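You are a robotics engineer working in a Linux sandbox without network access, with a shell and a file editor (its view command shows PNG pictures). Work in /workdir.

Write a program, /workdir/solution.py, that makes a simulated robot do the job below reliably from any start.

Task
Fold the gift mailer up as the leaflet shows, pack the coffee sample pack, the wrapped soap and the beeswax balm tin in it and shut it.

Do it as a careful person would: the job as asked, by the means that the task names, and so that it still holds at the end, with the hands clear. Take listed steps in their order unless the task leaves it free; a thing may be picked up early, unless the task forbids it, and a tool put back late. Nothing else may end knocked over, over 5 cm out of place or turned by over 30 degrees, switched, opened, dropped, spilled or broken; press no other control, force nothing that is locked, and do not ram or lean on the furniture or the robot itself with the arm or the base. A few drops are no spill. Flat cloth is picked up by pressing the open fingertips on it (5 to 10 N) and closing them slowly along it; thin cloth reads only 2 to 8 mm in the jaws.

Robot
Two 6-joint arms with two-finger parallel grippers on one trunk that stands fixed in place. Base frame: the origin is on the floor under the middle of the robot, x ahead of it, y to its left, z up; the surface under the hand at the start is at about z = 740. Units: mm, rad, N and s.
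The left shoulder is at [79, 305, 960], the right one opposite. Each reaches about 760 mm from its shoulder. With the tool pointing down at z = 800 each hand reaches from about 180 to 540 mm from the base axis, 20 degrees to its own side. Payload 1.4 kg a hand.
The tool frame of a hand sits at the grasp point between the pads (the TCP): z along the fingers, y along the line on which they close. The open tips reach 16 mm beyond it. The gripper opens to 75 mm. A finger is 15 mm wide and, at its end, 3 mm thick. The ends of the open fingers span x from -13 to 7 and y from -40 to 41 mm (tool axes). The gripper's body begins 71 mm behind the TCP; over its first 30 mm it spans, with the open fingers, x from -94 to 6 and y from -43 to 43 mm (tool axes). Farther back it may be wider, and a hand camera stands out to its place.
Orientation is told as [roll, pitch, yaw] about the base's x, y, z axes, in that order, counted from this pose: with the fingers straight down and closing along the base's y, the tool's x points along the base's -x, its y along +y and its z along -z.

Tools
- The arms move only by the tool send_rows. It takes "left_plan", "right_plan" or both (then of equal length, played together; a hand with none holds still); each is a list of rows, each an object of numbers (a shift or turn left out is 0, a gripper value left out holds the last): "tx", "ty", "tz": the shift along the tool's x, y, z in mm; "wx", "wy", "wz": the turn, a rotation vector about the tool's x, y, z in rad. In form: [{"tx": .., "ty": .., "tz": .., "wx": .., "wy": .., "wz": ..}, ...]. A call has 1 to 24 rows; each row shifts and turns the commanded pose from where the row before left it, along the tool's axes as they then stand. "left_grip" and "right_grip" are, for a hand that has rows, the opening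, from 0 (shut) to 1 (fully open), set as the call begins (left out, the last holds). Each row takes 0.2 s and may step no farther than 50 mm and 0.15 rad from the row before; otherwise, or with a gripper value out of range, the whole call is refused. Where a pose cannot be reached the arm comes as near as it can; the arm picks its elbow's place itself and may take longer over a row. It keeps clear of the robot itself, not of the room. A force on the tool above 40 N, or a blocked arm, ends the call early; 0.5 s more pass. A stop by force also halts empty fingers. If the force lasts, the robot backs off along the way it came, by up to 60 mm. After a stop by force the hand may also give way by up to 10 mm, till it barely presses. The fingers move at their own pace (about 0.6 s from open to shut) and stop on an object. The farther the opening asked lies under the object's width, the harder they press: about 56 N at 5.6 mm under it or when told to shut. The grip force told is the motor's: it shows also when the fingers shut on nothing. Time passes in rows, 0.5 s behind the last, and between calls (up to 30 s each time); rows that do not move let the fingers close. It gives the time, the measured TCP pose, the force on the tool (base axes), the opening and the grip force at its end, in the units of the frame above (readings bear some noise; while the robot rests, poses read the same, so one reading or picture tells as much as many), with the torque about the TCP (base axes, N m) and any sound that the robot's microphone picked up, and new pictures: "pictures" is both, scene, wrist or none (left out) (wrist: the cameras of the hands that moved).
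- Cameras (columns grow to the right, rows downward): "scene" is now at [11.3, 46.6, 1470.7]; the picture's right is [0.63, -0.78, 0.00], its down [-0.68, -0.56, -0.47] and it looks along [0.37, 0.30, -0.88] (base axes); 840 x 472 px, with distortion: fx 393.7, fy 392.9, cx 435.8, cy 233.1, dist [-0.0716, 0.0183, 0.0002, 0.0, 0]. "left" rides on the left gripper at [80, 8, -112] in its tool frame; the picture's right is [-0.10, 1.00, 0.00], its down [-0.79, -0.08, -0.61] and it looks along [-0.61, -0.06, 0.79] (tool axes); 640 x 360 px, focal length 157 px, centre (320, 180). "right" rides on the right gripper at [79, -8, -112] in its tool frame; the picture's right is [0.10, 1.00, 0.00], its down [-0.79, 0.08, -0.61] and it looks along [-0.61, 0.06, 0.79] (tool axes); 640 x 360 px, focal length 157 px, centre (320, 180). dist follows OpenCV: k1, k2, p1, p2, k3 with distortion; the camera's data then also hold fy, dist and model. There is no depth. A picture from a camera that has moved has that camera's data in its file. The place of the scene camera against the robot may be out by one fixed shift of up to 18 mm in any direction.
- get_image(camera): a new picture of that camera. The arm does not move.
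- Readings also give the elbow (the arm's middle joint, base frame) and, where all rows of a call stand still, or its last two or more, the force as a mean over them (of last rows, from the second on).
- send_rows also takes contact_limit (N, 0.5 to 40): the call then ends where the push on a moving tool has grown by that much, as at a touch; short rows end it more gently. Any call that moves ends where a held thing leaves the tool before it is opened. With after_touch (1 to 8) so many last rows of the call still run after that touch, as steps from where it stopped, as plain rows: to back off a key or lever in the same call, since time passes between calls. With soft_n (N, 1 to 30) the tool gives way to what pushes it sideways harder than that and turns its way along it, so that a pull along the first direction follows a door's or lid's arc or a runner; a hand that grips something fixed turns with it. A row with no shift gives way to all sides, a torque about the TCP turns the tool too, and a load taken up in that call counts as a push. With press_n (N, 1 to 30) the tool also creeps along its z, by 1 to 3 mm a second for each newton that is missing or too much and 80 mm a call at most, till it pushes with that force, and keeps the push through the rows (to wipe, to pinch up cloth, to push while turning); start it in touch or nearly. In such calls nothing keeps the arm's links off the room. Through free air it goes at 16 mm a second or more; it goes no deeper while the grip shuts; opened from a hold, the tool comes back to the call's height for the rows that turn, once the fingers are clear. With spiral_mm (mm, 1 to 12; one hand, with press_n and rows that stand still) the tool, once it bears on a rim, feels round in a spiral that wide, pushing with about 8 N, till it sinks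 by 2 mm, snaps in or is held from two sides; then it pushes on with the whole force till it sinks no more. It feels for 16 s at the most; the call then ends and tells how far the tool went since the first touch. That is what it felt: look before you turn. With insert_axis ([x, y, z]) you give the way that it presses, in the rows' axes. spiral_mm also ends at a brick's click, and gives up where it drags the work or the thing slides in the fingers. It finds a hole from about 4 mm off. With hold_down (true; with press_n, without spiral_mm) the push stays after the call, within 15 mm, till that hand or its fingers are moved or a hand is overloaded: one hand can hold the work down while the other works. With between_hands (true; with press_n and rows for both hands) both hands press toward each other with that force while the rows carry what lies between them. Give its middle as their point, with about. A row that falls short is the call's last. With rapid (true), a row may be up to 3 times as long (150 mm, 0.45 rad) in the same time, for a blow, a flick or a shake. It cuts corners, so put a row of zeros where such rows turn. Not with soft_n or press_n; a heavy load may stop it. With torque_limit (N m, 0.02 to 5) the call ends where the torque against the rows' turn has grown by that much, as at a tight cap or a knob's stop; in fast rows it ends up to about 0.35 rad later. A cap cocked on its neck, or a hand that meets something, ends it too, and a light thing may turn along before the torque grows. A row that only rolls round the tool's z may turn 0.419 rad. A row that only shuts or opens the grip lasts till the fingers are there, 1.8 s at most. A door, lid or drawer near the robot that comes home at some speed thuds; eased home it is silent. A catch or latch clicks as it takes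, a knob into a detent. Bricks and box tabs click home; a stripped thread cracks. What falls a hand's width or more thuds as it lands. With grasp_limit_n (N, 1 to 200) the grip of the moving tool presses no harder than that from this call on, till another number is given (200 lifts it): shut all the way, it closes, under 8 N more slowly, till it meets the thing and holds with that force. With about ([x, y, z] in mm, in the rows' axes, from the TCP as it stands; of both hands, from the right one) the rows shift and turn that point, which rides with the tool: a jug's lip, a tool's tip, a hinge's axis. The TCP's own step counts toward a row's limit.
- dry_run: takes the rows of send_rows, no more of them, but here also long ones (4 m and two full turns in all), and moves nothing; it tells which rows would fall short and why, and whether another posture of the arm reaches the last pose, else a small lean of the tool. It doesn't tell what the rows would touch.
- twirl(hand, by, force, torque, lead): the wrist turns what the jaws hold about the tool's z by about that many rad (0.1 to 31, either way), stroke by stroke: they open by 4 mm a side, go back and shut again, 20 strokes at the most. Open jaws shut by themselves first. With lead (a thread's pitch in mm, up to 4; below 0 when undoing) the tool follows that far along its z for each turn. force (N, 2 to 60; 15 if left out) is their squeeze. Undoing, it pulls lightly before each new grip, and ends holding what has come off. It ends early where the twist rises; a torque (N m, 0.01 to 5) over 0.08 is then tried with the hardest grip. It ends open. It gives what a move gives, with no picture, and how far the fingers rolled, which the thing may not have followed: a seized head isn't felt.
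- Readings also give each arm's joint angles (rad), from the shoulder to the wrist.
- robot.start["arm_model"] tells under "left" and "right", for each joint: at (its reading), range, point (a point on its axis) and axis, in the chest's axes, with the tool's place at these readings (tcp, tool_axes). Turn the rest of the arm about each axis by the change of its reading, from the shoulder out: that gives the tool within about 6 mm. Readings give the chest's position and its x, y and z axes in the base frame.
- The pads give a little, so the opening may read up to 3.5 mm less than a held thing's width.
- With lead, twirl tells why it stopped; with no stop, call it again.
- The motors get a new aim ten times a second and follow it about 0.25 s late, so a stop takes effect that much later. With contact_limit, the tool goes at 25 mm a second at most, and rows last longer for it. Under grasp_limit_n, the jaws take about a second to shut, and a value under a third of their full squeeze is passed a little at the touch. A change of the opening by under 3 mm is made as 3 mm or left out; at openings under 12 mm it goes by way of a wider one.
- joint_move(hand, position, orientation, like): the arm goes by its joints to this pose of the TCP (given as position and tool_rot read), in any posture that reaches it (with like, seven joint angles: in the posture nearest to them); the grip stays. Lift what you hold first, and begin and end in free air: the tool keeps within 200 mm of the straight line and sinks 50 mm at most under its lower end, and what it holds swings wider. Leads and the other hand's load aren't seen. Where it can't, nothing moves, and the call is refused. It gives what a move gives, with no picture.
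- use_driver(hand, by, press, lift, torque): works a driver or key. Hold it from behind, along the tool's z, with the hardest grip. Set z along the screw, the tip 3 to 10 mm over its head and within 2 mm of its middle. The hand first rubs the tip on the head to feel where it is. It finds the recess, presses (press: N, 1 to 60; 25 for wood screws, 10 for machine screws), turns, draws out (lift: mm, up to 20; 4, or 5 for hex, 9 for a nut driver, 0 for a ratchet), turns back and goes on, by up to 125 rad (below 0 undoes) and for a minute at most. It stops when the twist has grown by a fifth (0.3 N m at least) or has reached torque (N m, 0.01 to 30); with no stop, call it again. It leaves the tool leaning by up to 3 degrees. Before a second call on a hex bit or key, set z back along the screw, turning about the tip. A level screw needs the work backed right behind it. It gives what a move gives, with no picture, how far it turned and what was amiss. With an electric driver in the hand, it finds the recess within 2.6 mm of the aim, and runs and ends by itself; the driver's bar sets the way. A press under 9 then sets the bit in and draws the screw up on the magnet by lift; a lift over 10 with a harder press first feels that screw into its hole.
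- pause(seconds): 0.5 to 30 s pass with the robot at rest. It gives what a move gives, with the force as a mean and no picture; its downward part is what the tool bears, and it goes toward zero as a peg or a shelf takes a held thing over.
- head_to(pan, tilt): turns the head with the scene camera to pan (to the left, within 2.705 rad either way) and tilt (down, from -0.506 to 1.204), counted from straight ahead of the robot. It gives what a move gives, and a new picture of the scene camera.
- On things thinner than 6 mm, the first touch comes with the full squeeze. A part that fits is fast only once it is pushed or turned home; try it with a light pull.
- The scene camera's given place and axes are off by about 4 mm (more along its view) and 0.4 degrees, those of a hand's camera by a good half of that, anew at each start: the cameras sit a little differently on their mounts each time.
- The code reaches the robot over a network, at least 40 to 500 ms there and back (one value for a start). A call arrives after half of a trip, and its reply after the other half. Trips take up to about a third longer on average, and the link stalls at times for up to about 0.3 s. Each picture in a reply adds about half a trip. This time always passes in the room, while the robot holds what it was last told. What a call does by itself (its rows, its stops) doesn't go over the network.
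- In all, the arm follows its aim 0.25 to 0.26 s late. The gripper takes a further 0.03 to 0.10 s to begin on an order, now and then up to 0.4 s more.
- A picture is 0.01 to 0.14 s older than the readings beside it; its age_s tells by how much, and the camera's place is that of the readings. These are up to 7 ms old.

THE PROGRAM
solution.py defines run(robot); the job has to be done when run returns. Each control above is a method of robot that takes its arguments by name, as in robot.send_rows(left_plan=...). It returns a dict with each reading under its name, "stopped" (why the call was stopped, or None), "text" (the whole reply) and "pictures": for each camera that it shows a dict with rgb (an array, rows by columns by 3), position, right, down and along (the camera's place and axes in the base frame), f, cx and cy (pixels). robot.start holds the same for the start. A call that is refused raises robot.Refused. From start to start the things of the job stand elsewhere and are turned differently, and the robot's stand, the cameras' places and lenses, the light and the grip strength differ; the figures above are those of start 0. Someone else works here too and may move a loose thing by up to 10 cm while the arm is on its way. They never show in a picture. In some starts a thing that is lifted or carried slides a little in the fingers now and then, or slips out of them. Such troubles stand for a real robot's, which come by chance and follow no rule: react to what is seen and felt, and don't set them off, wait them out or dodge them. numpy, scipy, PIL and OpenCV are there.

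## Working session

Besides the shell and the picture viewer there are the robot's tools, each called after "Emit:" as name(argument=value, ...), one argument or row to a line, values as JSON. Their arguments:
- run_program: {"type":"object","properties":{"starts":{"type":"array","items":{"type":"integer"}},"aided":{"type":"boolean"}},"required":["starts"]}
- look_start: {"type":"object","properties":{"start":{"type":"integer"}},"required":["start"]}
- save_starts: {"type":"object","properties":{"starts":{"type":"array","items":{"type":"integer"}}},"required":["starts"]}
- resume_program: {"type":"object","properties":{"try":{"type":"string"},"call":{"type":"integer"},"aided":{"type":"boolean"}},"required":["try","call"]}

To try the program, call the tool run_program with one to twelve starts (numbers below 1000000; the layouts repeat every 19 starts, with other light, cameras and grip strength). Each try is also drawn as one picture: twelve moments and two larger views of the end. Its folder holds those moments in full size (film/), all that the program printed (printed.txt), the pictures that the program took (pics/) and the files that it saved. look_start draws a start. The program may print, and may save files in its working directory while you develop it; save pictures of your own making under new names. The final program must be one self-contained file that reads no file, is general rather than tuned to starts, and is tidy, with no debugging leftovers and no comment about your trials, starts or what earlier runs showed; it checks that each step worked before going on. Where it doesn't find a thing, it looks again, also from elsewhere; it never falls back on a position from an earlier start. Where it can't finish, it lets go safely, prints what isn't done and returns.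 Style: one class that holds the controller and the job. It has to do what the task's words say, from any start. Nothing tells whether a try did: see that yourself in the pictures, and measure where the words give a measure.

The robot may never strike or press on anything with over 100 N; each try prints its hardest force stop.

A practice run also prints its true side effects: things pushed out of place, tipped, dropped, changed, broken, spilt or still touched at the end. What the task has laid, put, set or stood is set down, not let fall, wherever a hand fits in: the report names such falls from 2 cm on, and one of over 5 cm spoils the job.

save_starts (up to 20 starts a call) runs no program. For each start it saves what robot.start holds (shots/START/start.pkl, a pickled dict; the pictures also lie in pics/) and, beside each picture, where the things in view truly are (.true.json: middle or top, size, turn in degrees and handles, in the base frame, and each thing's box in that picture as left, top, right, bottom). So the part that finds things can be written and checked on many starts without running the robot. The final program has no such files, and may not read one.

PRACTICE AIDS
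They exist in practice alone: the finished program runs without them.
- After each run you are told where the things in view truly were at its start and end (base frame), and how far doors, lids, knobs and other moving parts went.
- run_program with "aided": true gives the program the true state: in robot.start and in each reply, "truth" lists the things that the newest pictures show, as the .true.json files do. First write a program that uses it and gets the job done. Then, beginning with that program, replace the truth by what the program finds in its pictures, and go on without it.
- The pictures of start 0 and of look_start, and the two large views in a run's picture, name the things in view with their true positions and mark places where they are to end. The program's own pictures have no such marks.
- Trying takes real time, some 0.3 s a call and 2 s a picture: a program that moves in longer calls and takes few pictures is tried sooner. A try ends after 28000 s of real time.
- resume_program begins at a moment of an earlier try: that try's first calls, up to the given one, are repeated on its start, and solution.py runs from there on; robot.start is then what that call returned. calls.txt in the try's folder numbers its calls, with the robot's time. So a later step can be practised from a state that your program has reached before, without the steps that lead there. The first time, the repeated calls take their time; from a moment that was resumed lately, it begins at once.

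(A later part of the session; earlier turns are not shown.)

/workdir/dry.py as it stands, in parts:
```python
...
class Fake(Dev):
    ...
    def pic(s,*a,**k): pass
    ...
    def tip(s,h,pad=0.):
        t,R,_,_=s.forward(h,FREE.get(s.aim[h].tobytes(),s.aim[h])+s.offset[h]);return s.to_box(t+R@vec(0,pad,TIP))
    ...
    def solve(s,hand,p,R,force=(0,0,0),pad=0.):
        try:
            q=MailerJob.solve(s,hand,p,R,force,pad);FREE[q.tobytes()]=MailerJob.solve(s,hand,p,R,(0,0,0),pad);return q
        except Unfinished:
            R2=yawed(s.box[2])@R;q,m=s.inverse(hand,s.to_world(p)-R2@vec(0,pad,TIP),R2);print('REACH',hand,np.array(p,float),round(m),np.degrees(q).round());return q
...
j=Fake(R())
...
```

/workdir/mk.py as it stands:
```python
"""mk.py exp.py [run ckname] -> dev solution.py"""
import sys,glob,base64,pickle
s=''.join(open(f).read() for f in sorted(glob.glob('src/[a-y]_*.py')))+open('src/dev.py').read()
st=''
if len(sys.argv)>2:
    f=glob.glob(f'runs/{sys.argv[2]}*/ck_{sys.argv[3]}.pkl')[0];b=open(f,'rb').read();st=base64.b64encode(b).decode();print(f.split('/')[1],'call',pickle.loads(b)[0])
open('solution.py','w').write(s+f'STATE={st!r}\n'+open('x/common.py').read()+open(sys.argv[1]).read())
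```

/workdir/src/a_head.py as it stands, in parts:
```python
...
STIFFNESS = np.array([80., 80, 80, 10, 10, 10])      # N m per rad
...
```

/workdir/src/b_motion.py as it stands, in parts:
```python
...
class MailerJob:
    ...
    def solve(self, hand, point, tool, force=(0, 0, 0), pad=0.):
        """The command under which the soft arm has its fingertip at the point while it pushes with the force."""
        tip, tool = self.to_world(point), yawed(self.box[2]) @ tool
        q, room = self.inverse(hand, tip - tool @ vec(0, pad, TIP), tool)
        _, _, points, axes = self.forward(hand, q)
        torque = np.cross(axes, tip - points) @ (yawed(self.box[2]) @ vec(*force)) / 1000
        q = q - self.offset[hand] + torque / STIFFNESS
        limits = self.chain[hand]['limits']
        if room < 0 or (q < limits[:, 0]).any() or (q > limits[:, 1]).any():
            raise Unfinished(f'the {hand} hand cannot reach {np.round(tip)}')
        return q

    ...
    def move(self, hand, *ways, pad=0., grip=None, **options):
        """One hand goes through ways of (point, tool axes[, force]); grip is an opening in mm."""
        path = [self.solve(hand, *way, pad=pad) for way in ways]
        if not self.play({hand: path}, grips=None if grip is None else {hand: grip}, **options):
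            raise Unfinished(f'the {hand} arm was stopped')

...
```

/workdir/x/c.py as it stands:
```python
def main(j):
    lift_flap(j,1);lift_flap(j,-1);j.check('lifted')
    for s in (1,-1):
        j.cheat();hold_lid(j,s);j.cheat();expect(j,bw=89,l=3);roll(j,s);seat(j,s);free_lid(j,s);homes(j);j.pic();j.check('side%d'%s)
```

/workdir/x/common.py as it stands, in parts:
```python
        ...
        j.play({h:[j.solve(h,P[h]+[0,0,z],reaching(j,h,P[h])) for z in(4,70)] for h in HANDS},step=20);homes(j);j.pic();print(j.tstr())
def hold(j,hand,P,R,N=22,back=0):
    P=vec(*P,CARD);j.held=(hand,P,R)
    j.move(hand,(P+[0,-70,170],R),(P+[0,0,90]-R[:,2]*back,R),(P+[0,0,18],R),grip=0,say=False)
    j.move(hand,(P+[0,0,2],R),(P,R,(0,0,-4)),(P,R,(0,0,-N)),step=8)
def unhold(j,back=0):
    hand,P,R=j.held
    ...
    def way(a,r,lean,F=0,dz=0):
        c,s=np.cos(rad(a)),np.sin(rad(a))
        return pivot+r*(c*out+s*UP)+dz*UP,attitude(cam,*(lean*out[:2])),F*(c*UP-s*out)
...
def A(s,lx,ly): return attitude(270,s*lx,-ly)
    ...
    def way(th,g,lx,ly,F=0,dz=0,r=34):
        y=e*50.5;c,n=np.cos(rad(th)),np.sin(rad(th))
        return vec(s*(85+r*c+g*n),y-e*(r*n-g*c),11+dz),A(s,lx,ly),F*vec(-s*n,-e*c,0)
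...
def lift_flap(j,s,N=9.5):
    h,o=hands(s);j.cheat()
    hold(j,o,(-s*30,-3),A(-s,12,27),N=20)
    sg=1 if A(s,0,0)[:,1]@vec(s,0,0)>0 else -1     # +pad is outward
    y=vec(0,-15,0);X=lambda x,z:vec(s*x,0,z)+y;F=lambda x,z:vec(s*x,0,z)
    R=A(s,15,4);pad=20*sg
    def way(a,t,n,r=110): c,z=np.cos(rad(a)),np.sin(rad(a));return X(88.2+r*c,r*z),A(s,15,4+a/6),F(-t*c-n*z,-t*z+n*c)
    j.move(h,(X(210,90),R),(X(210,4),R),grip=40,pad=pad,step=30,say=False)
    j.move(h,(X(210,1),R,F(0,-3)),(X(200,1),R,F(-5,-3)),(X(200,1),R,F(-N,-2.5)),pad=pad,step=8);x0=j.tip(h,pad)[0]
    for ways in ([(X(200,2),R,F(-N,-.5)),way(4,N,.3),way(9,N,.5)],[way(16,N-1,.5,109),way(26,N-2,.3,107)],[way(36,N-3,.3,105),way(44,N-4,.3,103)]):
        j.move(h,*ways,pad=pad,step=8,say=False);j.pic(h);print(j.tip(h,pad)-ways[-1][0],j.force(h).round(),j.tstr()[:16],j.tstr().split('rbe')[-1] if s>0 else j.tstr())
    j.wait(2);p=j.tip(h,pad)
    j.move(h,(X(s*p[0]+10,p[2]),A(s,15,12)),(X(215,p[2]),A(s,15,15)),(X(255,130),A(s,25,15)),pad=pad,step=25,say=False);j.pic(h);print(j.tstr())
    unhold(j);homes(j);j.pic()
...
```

```bash
cd /workdir
python - <<'E'
s=open('src/b_motion.py').read()
s=s.replace("""        q = q - self.offset[hand] + torque / STIFFNESS
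""","""        give = torque / STIFFNESS
        excess = max(np.linalg.norm(give @ np.cross(axes, tip - points)) / 120, np.linalg.norm(give @ axes) / .34)
        q = q - self.offset[hand] + give / max(excess, 1)      # a larger lag would count as a blocked arm
""")
open('src/b_motion.py','w').write(s)
s=open('x/common.py').read()
s=s.replace("def hold(j,hand,P,R,N=22,back=0):","def hold(j,hand,P,R,N=22,back=0,side=0):").replace("(P,R,(0,0,-N)),step=8)\ndef unhold","(P,R,(side,0,-N)),step=8)\ndef unhold")
s=s.replace("hold(j,o,(-s*30,-3),A(-s,12,27),N=20)","hold(j,o,(-s*30,-3),A(-s,12,27),N=16,side=s*3.5)")
a=s.index("    for ways in ([(X(200,2),R,F(-N,-.5))");b=s.index("        j.move(h,*ways,pad=pad,step=8,say=False);j.pic(h);print(j.tip(h,pad)-ways")
s=s[:a]+"    for ways in ([(X(200,2),R,F(-N,-.5)),way(4,N,.3),way(9,N,.5),way(16,N-1,.5,109),way(26,N-2,.3,107)],):\n"+s[b:]
open('x/common.py','w').write(s)
E
python mk.py x/c.py 041 ears; CLEAR=1 python dry.py
```

```text
041_start17 call 122
-- lifted
-- side1
HIT ['right'] [array([ 74.,  44., 100.])] (-1, 'lid:finger', 0, np.float64(0.5))
GUARD ['left'] [array([-80., -20.,  56.])] arm 96 platform 14
GUARD ['left'] [array([-80., -25.,  76.])] arm 96 platform 14
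GUARD ['left'] [array([-85., -20.,  56.])] arm 101 platform 13
GUARD ['left'] [array([-85., -25.,  76.])] arm 101 platform 13
-- side-1
```

Emit:
resume_program(
  try="041_start17",
  call=122,
  aided=true,
)

```text
start 17: the program ran to its end; ended at 482 s after 104 calls; force stops 0; side effects: parcel box lid is still touched; parcel box right dust is still touched; parcel box left front ear is still touched; picture: runs/061_start17/film.png
truly, at the start (base frame, mm): gift mailer middle [367.0, 133.0, 741.0], turned -81.0 degrees; coffee sample pack middle [437.0, -128.0, 756.0], turned -81.0 degrees; gift mailer inside top [371.0, 134.0, 743.0], turned -81.0 degrees; wrapped soap middle [351.0, -141.0, 756.0], turned -81.0 degrees; beeswax balm tin middle [279.0, -152.0, 756.0], turned -81.0 degrees; goods board middle [363.0, -139.0, 744.0], turned -81.0 degrees; gift mailer front wall middle [293.0, 122.0, 741.0], turned to 0.0 degrees (shut 90.0, open 0.0); gift mailer right inner wall middle [393.0, -39.0, 741.0], turned to 0.0 degrees (shut 90.0, open 0.0); gift mailer right front ear middle [310.0, 17.0, 741.0], turned to -0.0 degrees (shut 90.0, open 0.0); gift mailer right wall top middle [389.0, -10.0, 741.0], turned to -0.0 degrees (shut 90.0, open 0.0); gift mailer left front ear middle [278.0, 227.0, 741.0], turned to -0.0 degrees (shut 90.0, open 0.0); gift mailer right outer wall middle [384.0, 19.0, 741.0], turned to -0.0 degrees (shut 90.0, open 0.0); gift mailer left outer wall middle [349.0, 247.0, 741.0], turned to -0.0 degrees (shut 90.0, open 0.0); gift mailer left wall top middle [345.0, 276.0, 741.0], turned to -0.0 degrees (shut 90.0, open 0.0); gift mailer back wall middle [442.0, 144.0, 741.0], turned to -0.0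 degrees (shut 90.0, open 0.0); gift mailer right back ear middle [456.0, 39.0, 741.0], turned to 0.0 degrees (shut 90.0, open 0.0)
truly, at the end (base frame, mm): gift mailer middle [380.0, 208.0, 741.0], turned -83.0 degrees; coffee sample pack middle [437.0, -128.0, 756.0], turned -81.0 degrees; gift mailer inside top [384.0, 208.0, 743.0], turned -83.0 degrees; wrapped soap middle [351.0, -141.0, 756.0], turned -81.0 degrees; beeswax balm tin middle [279.0, -152.0, 756.0], turned -81.0 degrees; gift mailer right lid wing middle [438.0, 118.0, 842.0], turned to 0.0 degrees (shut 90.0, open 0.0); gift mailer left front ear middle [331.0, 298.0, 770.0], turned to 59.6 degrees (shut 90.0, open 0.0); gift mailer right inner wall middle [391.0, 110.0, 797.0], turned to 60.8 degrees (shut 90.0, open 0.0); gift mailer lid middle [427.0, 213.0, 842.0], turned to 3.5 degrees (shut 90.0, open 0.0); gift mailer right back ear middle [418.0, 125.0, 767.0], turned to 84.9 degrees (shut 90.0, open 0.0); gift mailer left outer wall middle [366.0, 322.0, 742.0], turned to 0.0 degrees (shut 90.0, open 0.0); gift mailer left back ear middle [398.0, 298.0, 767.0], turned to 82.6 degrees (shut 90.0, open 0.0); gift mailer front wall middle [325.0, 201.0, 767.0], turned to 75.4 degrees (shut 90.0, open 0.0); gift mailer right wall top middle [394.0, 86.0, 785.0], turned to 50.0 degrees (shut 90.0, open 0.0); gift mailer left wall top middle [363.0, 352.0, 742.0], turned to -0.1 degrees (shut 90.0, open 0.0); gift mailer right outer wall middle [392.0, 102.0, 761.0], turned to 48.4 degrees (shut 90.0, open 0.0)
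truly, parts that move: gift mailer front wall turns from 90 (shut) to 0 (open) degrees: 0 at the start, 0 to 83.9 on the way, 75.4 at the end; gift mailer right inner wall turns from 90 (shut) to 0 (open) degrees: 0 at the start, 0 to 111.2 on the way, 60.8 at the end; gift mailer right front ear turns from 90 (shut) to 0 (open) degrees: -0 at the start, -0 to 111.1 on the way, 83.6 at the end; gift mailer right wall top turns from 90 (shut) to 0 (open) degrees: -0 at the start, -0 to 89.6 on the way, 50 at the end; gift mailer left front ear turns from 90 (shut) to 0 (open) degrees: -0 at the start, -0 to 91 on the way, 59.6 at the end; gift mailer right outer wall turns from 90 (shut) to 0 (open) degrees: -0 at the start, -0 to 90.3 on the way, 48.4 at the end; gift mailer left outer wall turns from 90 (shut) to 0 (open) degrees: -0 at the start, -0 to 0.3 on the way, 0 at the end; gift mailer left wall top turns from 90 (shut) to 0 (open) degrees: -0 at the start, -0.1 to -0 on the way, -0.1 at the end
w=89 rwt=82 riw=21
[-3.7 -6.9 -4.1] [ 3. -1.  2.] 46.1 box 386,212,-83 fw=82 l=4 tf=26 lbe=83 rfe=89 rbe=89 row=89 rwt=87 riw=33 =83 rfe=89 rbe=89 row=89 rwt=87 riw=33
[-1.9 -9.5 -8. ] [ 7. -4.  4.] 39.2 box 386,212,-83 fw=83 bw=89 l=4 tf=26 lbe=83 rfe=89 rbe=89 row=89 rwt=89 riw=53 =83 rfe=89 rbe=89 row=89 rwt=89 riw=53
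[  0.3 -11.   -4.6] [ 7. -4.  7.] 28.4 box 386,213,-83 fw=83 bw=89 l=4 tf=26 lbe=83 rfe=89 rbe=89 row=89 rwt=90 riw=69 =83 rfe=89 rbe=89 row=89 rwt=90 riw=69
166 r to [85.  0. 10.] at [85.6 -8.5  6.8] F [-4.  3.  4.] op 9 gap 103 box 386,213,-83 fw=81 l=4 tf=26 lbe=83 rfe=90 rbe=90 row=90 rwt=69 riw=111
box 386,213,-83 fw=81 l=4 tf=26 lbe=83 rfe=90 rbe=90 row=90 rwt=69 riw=111 9.0 16.9
box 386,213,-83 fw=81 l=4 tf=26 lbe=83 rfe=89 rbe=89 row=89 rwt=68 riw=94
14 [ 84.3 -19.6  57.1] box 384,213,-83 fw=81 l=5 tf=26 lbe=83 rfe=86 rbe=84 row=51 rwt=52 riw=67
18 [ 73.6 -22.   54.9] box 385,213,-83 fw=83 l=5 tf=26 lbe=83 rfe=111 rbe=86 row=60 rwt=48 riw=70
18 [ 85.4 -21.2  55.2] box 385,213,-83 fw=84 l=4 tf=26 lbe=83 rfe=87 rbe=84 row=50 rwt=52 riw=68
checkpoint side1 193 box 384,213,-83 fw=84 bw=80 tf=26 lfe=74 lbe=83
198 r to [60.  44.2 93.2] at [61.4 43.3 87.8] F [0. 1. 6.] op 2 gap 267 box 379,209,-83 fw=84 bw=89 l=4 tf=26 lbe=83 rfe=84 row=48 rwt=50 riw=61
box 379,209,-83 fw=84 bw=89 l=4 tf=26 rfe=84 rbe=85 row=48 rwt=50 riw=61
[ 4.1 -6.7 -1.1] [-1.  1.  0.] 0.0 box 380,208,-83 bw=89 l=4 tf=26  =83 rbe=85 row=48 rwt=50 riw=61
[  2.7 -10.   -5.6] [ 2. -2.  2.] 50.0 box 380,208,-83 fw=84 l=4  =83 rbe=85 row=48 rwt=50 riw=61
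[ -4.3 -15.7 -10. ] [-1. -1.  1.] 50.0 box 380,208,-83 fw=84 l=4  =83 rbe=85 row=48 rwt=50 riw=61
[ -0.2 -20.7 -11.3] [-2. -0.  1.] 46.1 box 380,208,-83 fw=79 l=4  =83 rbe=85 row=48 rwt=50 riw=61
[  0.5 -21.2 -11.4] [-1. -3.  1.] 38.9 box 380,208,-83 fw=75 l=4  =83 rbe=85 row=48 rwt=50 riw=61
[  0.8 -21.8  -9.2] [-0. -5.  9.] 28.1 box 380,208,-83 fw=74 l=4  =83 rbe=85 row=48 rwt=50 riw=61
213 l to [-85.   0.  10.] at [-83.6 -19.3   5.7] F [ 1. -9. 22.] op 15 gap 98 box 380,208,-83 fw=73 l=3 lfe=87 lbe=83 rbe=85 row=48 rwt=50 riw=61
box 380,208,-83 fw=74 l=3 lfe=91 lbe=83 rbe=85 rwt=50 riw=61 2.5 18.9
box 380,208,-83 fw=74 l=4 lfe=84 lbe=83 rbe=85 rwt=50 riw=61
14 [-87.8 -24.9  52.2] box 380,208,-83 l=4 lfe=84 lbe=83 rbe=85 row=48 rwt=50 riw=61
!! ["left hand out of reach, approached as far as the arm can: row 8 (row 8: the arm would meet the robot's body; short by 6.0 mm and 0.017 rad)"]
UNFINISHED the left arm was stopped
```

```bash
cd /workdir && ls && ls runs | tail -8
```

```text
L.py
cam.py
dry.py
dv.py
e1.py
e10.py
e2.py
e3.py
e4.py
e5.py
e6.py
e7.py
e8.py
e9.py
err.py
err2.py
fit0.py
fitguard.py
fr.py
fr2.py
fs.py
geo.py
guard.npy
guard_data.pkl
kin.py
lay.py
lib0.py
lib1.py
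mk.py
mont.py
off.py
pics
plot.py
runs
shots
show.py
solution.py
src
start0
t1.py
t2.py
t3.py
t4.py
t5.py
v
x
054_start17
055_start17
056_start17
057_start17
058_start17
059_start17
060_start17
061_start17
```

```bash
cd /workdir && cat src/a_head.py src/b_motion.py
```

```text
"""Folds the gift mailer, packs the three goods and shuts the lid."""
import cv2
import numpy as np
from scipy.spatial.transform import Rotation

HANDS = ('left', 'right')
JOINTS = [0, 1, 3, 4, 5, 6]                          # the readings' third joint is a dummy
STIFFNESS = np.array([80., 80, 80, 10, 10, 10])      # N m per rad
PLATFORM = (155, 880)                                # x and z of the front edge of the robot's own platform
TABLE = 740.
CARD = 2.7
TIP = 16.
UP = np.array([0., 0, 1])

# The blank, in its own frame: x to the right, y towards the lid, z up from the table.
# name: (parent, point on the crease, crease axis, outline)
EAR = [(85.3, 100), (105, 98.5), (130.3, 83.2), (130.3, 55.8), (126, 51.8), (85.3, 51.8)]
WING = [(77.5, 105), (88, 107), (97, 112.5), (106, 122.5), (114, 133.5), (122, 146), (122, 174.8), (77.5, 190.7)]
PANELS = {
    'base': (None, (0, 0), (1, 0), [(-88.2, -49), (88.2, -49), (88.2, 49), (-88.2, 49)]),
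    'front wall': ('base', (0, -49), (-1, 0), [(85.3, -49), (85.3, -101.7), (10.3, -101.7), (7.2, -94.5), (0, -91.5),
                                               (-7.2, -94.5), (-10.3, -101.7), (-85.3, -101.7), (-85.3, -49)]),
    'back wall': ('base', (0, 49), (1, 0), [(85.3, 49), (85.3, 101.9), (-85.3, 101.9), (-85.3, 49)]),
    'lid': ('back wall', (0, 101.9), (1, 0), [(78, 101.9), (78, 196.8), (-78, 196.8), (-78, 101.9)]),
    'tuck flap': ('lid', (0, 196.8), (1, 0), [(73, 196.8), (73, 227), (70, 235), (63, 241), (54, 243.7), (-54, 243.7),
                                              (-63, 241), (-70, 235), (-73, 227), (-73, 196.8)]),
}
for _side, _s in (('left', -1), ('right', 1)):
    for _name, _parent, _x, _outline in (
            ('front ear', 'front wall', 85, [(x, -y) for x, y in EAR]),
            ('back ear', 'back wall', 85, EAR),
            ('lid wing', 'lid', 77.5, WING),
            ('outer wall', 'base', 88.2, [(88.2, -49.8), (141.4, -49.8), (141.4, 49.8), (88.2, 49.8)]),
            ('wall top', _side + ' outer wall', 141.4, [(141.4, -45.8), (148.1, -45.5), (148.1, 45.5), (141.4, 45.8)]),
            ('inner wall', _side + ' wall top', 148.1, [(148.1, -45.5), (200, -43.2), (200, 43.2), (148.1, 45.5)])):
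        PANELS[_side + ' ' + _name] = (_parent, (_s * _x, 0), (0, -_s), [(_s * x, y) for x, y in _outline])

# Spheres (link, x, y, z, radius) round the arm in its neutral posture, from the TCP, for keeping the arms apart.
NEUTRAL = np.array([0, 0, np.pi / 2, np.pi / 2, np.pi / 2, 0])
SPHERES = np.array([
    [5, -91, 0, 123, 8], [5, -42, -1, 122, 4], [5, 44, 0, 156, 34], [5, 12, 47, 2, 6], [5, 21, 47, 27, 3],
    [5, -1, 59, 59, 7], [5, 59, 67, 59, 3], [5, 88, 57, 57, 9], [5, -1, 30, 94, 2], [5, 93, 15, 96, 5],
    [5, 10, -36, -18, 7], [5, -9, -33, 9, 5], [5, 9, -65, 61, 4], [5, 37, -47, 50, 5], [5, 86, -59, 60, 9],
    [5, 6, -40, 88, 2], [5, 89, -23, 74, 8], [4, 85, -1, 164, 30], [3, 115, -1, 161, 32], [3, 113, -1, 183, 33],
    [3, 53, -1, 224, 48], [2, 57, 23, 247, 26], [2, 41, -1, 236, 45], [2, -14, -6, 225, 28], [2, -64, 4, 234, 29],
    [2, -153, -3, 240, 26]], float)


def vec(*v):
    return np.array(v, float)


def rotation(axis, angle):
    """Rotation matrix about a unit axis, by an angle in rad."""
    k = np.array([[0, -axis[2], axis[1]], [axis[2], 0, -axis[0]], [-axis[1], axis[0], 0]])
    return np.eye(3) + np.sin(angle) * k + (1 - np.cos(angle)) * k @ k


def yawed(degrees):
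    return rotation(UP, np.radians(degrees))


def rotvec(matrix):
    return Rotation.from_matrix(matrix).as_rotvec()


def attitude(camera, lean_x=0., lean_y=0.):
    """Axes of a tool that points down, its camera towards that bearing, its top leaning so along x and y (degrees)."""
    lean = Rotation.from_rotvec(np.radians([-lean_y, lean_x, 0])).as_matrix()
    return lean @ yawed(camera) @ np.diag([1., -1, -1])


def panel_frames(angles):
    """Rotation and shift that take each panel from the flat blank to where these crease angles put it."""
    frames = {'base': (np.eye(3), np.zeros(3))}
    for name, (parent, point, axis, _) in PANELS.items():
        if parent:
            turn, shift = frames[parent]
            pivot = vec(*point, CARD / 2)
            fold = rotation(vec(*axis, 0), np.radians(angles.get(name, 0.)))
            frames[name] = turn @ fold, shift + turn @ (pivot - fold @ pivot)
    return frames


class Unfinished(Exception):
    """A step that could not be done."""


class MailerJob:
    """Drives the arms and does the job. Poses are those of a fingertip, in the frame of the mailer's base."""

    def __init__(self, robot):
        self.robot = robot
        self.reading = robot.start
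        self.chain = {hand: self.read_chain(robot.start['arm_model'][hand]) for hand in HANDS}
        for hand in HANDS:
            self.chain[hand]['neutral'] = self.forward(hand, NEUTRAL)
        self.offset = {hand: np.zeros(6) for hand in HANDS}     # true joint angles less their readings
        self.aim = {hand: self.joints(hand) for hand in HANDS}  # commanded joint angles
        self.box = np.zeros(3)                                  # x, y and yaw (degrees) of the mailer
        self.angles = {name: 0. for name in PANELS if name != 'base'}

    # ---- Kinematics

    def read_chain(self, model):
        chest = vec(0, 0, self.reading['chest position'][2])
        axes = np.array(model['axis'], float)[JOINTS]
        u, _, v = np.linalg.svd(np.array(model['tool_axes']).T)
        return dict(at=np.array(model['at'])[JOINTS], limits=np.array(model['range'])[JOINTS],
                    points=np.array(model['point'])[JOINTS] + chest, tcp=np.array(model['tcp']) + chest,
                    axes=axes / np.linalg.norm(axes, axis=1)[:, None], tool=u @ v)

    def forward(self, hand, q):
        """TCP, tool axes, and a point on and the direction of every joint axis."""
        chain = self.chain[hand]
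        turn, shift, points, axes = np.eye(3), np.zeros(3), [], []
        for point, axis, change in zip(chain['points'], chain['axes'], q - chain['at']):
            points.append(turn @ point + shift)
            axes.append(turn @ axis)
            step = rotation(axis, change)
            turn, shift = turn @ step, shift + turn @ (point - step @ point)
        return turn @ chain['tcp'] + shift, turn @ chain['tool'], np.array(points), np.array(axes)

    def inverse(self, hand, tcp, tool):
        """Joint angles for a pose, elbow up, and how many degrees are left to the nearest limit (below 0: too far)."""
        origin, _, points, axes = self.chain[hand]['neutral']
        middle = vec(points[5, 0], points[0, 1], points[4, 2])          # where the last two axes meet
        wrist = tcp - tool @ ((origin - middle) * (-1, 1, -1)) - points[0]
        bearing = np.arctan2(wrist[1], wrist[0])
        back = rotation(UP, -bearing)
        wrist, tool = back @ wrist + points[0], back @ tool
        pitch, swing = np.arctan2(-tool[0, 2], -tool[2, 2]), np.arcsin(tool[1, 2])
        spin = rotation(vec(1, 0, 0), -swing) @ rotation(vec(0, 1, 0), -pitch) @ tool
        flat = lambda v: complex(v[2], v[0])
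        upper, fore = flat(points[2] - points[1]), flat(points[3] - points[2])
        span = flat(wrist - points[1]) - flat(middle - points[3]) * np.exp(1j * pitch)
        cosine = (abs(span) ** 2 - abs(upper) ** 2 - abs(fore) ** 2) / (2 * abs(upper) * abs(fore))
        elbow = np.arccos(np.clip(cosine, -1, 1)) - np.angle(fore / upper)
        shoulder = np.angle(span / (upper + fore * np.exp(1j * elbow)))
        q = NEUTRAL + vec(bearing * axes[0, 2], shoulder, elbow, pitch - shoulder - elbow, swing * axes[4, 0],
                          np.arctan2(-spin[0, 1], spin[1, 1]) * axes[5, 2])
        limits = self.chain[hand]['limits']
        return q, min(np.degrees(np.minimum(q - limits[:, 0], limits[:, 1] - q).min()), 200 * (.98 - cosine))

    def joints(self, hand):
        """The joint angles, from the finer reading of the tool's pose."""
        tool = Rotation.from_euler('xyz', self.reading[hand + '_tool_rot']).as_matrix() @ np.diag([-1., 1, -1])
        return self.inverse(hand, np.array(self.reading[hand + '_position']), tool)[0]

    def spheres(self, hand, q):
        origin, _, points, axes = self.chain[hand]['neutral']
        turn, shift, centres = np.eye(3), np.zeros(3), np.zeros((len(SPHERES), 3))
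        for link, (point, axis, change) in enumerate(zip(points, axes, q - NEUTRAL)):
            step = rotation(axis, change)
            turn, shift = turn @ step, shift + turn @ (point - step @ point)
            mine = SPHERES[:, 0] == link
            centres[mine] = (origin + SPHERES[mine, 1:4]) @ turn.T + shift
        return centres

    def arm_gap(self, left, right):
        distance = np.linalg.norm(self.spheres('left', left)[:, None] - self.spheres('right', right), axis=2)
        return (distance - SPHERES[:, 4] - SPHERES[:, 4][:, None]).min()

    def platform_gap(self, hand, q):
        centres = self.spheres(hand, q)
        return (np.linalg.norm(np.maximum(centres[:, [0, 2]] - PLATFORM, 0), axis=1) - SPHERES[:, 4]).min()

    def to_world(self, point):
        return vec(*self.box[:2], TABLE) + np.asarray(point, float) @ yawed(self.box[2]).T

    def to_box(self, point):
        return (np.asarray(point, float) - vec(*self.box[:2], TABLE)) @ yawed(self.box[2])

    def tip(self, hand, pad=0.):
        """Where the fingertip truly is; pad is its distance from the middle, along the tool's y."""
        tcp, tool, _, _ = self.forward(hand, self.joints(hand) + self.offset[hand])
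        return self.to_box(tcp + tool @ vec(0, pad, TIP))

    def force(self, hand):
        return np.array(self.reading[hand + '_force']) @ yawed(self.box[2])

    def solve(self, hand, point, tool, force=(0, 0, 0), pad=0.):
        """The command under which the soft arm has its fingertip at the point while it pushes with the force."""
        tip, tool = self.to_world(point), yawed(self.box[2]) @ tool
        q, room = self.inverse(hand, tip - tool @ vec(0, pad, TIP), tool)
        _, _, points, axes = self.forward(hand, q)
        torque = np.cross(axes, tip - points) @ (yawed(self.box[2]) @ vec(*force)) / 1000
        give = torque / STIFFNESS
        excess = max(np.linalg.norm(give @ np.cross(axes, tip - points)) / 120, np.linalg.norm(give @ axes) / .34)
        q = q - self.offset[hand] + give / max(excess, 1)      # a larger lag would count as a blocked arm
        limits = self.chain[hand]['limits']
        if room < 0 or (q < limits[:, 0]).any() or (q > limits[:, 1]).any():
            raise Unfinished(f'the {hand} hand cannot reach {np.round(tip)}')
        return q

    # ---- Motion

    def play(self, paths, step=40., grips=None, **options):
        """Takes the hands together through lists of joint commands. Tells whether they got through."""
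        rows = {hand: [] for hand in paths}
        for index in range(max(map(len, paths.values()))):
            goals = {hand: path[min(index, len(path) - 1)] for hand, path in paths.items()}
            count = max(self.rows_needed(hand, goal, step) for hand, goal in goals.items())
            for hand, goal in goals.items():
                poses = [self.forward(hand, q)[:2] for q in np.linspace(self.aim[hand], goal, count + 1)]
                for (here, tool), (there, next_tool) in zip(poses, poses[1:]):
                    values = np.r_[tool.T @ (there - here), rotvec(tool.T @ next_tool)]
                    rows[hand].append(dict(zip(('tx', 'ty', 'tz', 'wx', 'wy', 'wz'), map(float, values))))
                self.aim[hand] = goal
        options.update({hand + '_grip': float(opening) / 75 for hand, opening in (grips or {}).items()})
        for first in range(0, max(map(len, rows.values())), 24):
            plans = {hand + '_plan': plan[first:first + 24] for hand, plan in rows.items()}
            self.reading = self.robot.send_rows(**plans, **options)
            if self.reading['stopped'] or 'out of reach' in self.reading['text']:
                for hand in HANDS if self.reading['stopped'] else paths:
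                    self.aim[hand] = self.joints(hand)
                return False
        return True

    def rows_needed(self, hand, goal, step):
        poses = [self.forward(hand, q)[:2] for q in np.linspace(self.aim[hand], goal, 7)]
        need = max(max(np.linalg.norm(b[0] - a[0]) / step, np.linalg.norm(rotvec(a[1].T @ b[1])) / .14)
                   for a, b in zip(poses, poses[1:]))
        return max(1, int(np.ceil(6 * need)))

    def move(self, hand, *ways, pad=0., grip=None, **options):
        """One hand goes through ways of (point, tool axes[, force]); grip is an opening in mm."""
        path = [self.solve(hand, *way, pad=pad) for way in ways]
        if not self.play({hand: path}, grips=None if grip is None else {hand: grip}, **options):
            raise Unfinished(f'the {hand} arm was stopped')

    def wait(self, seconds):
        self.reading = self.robot.pause(seconds=seconds)
```

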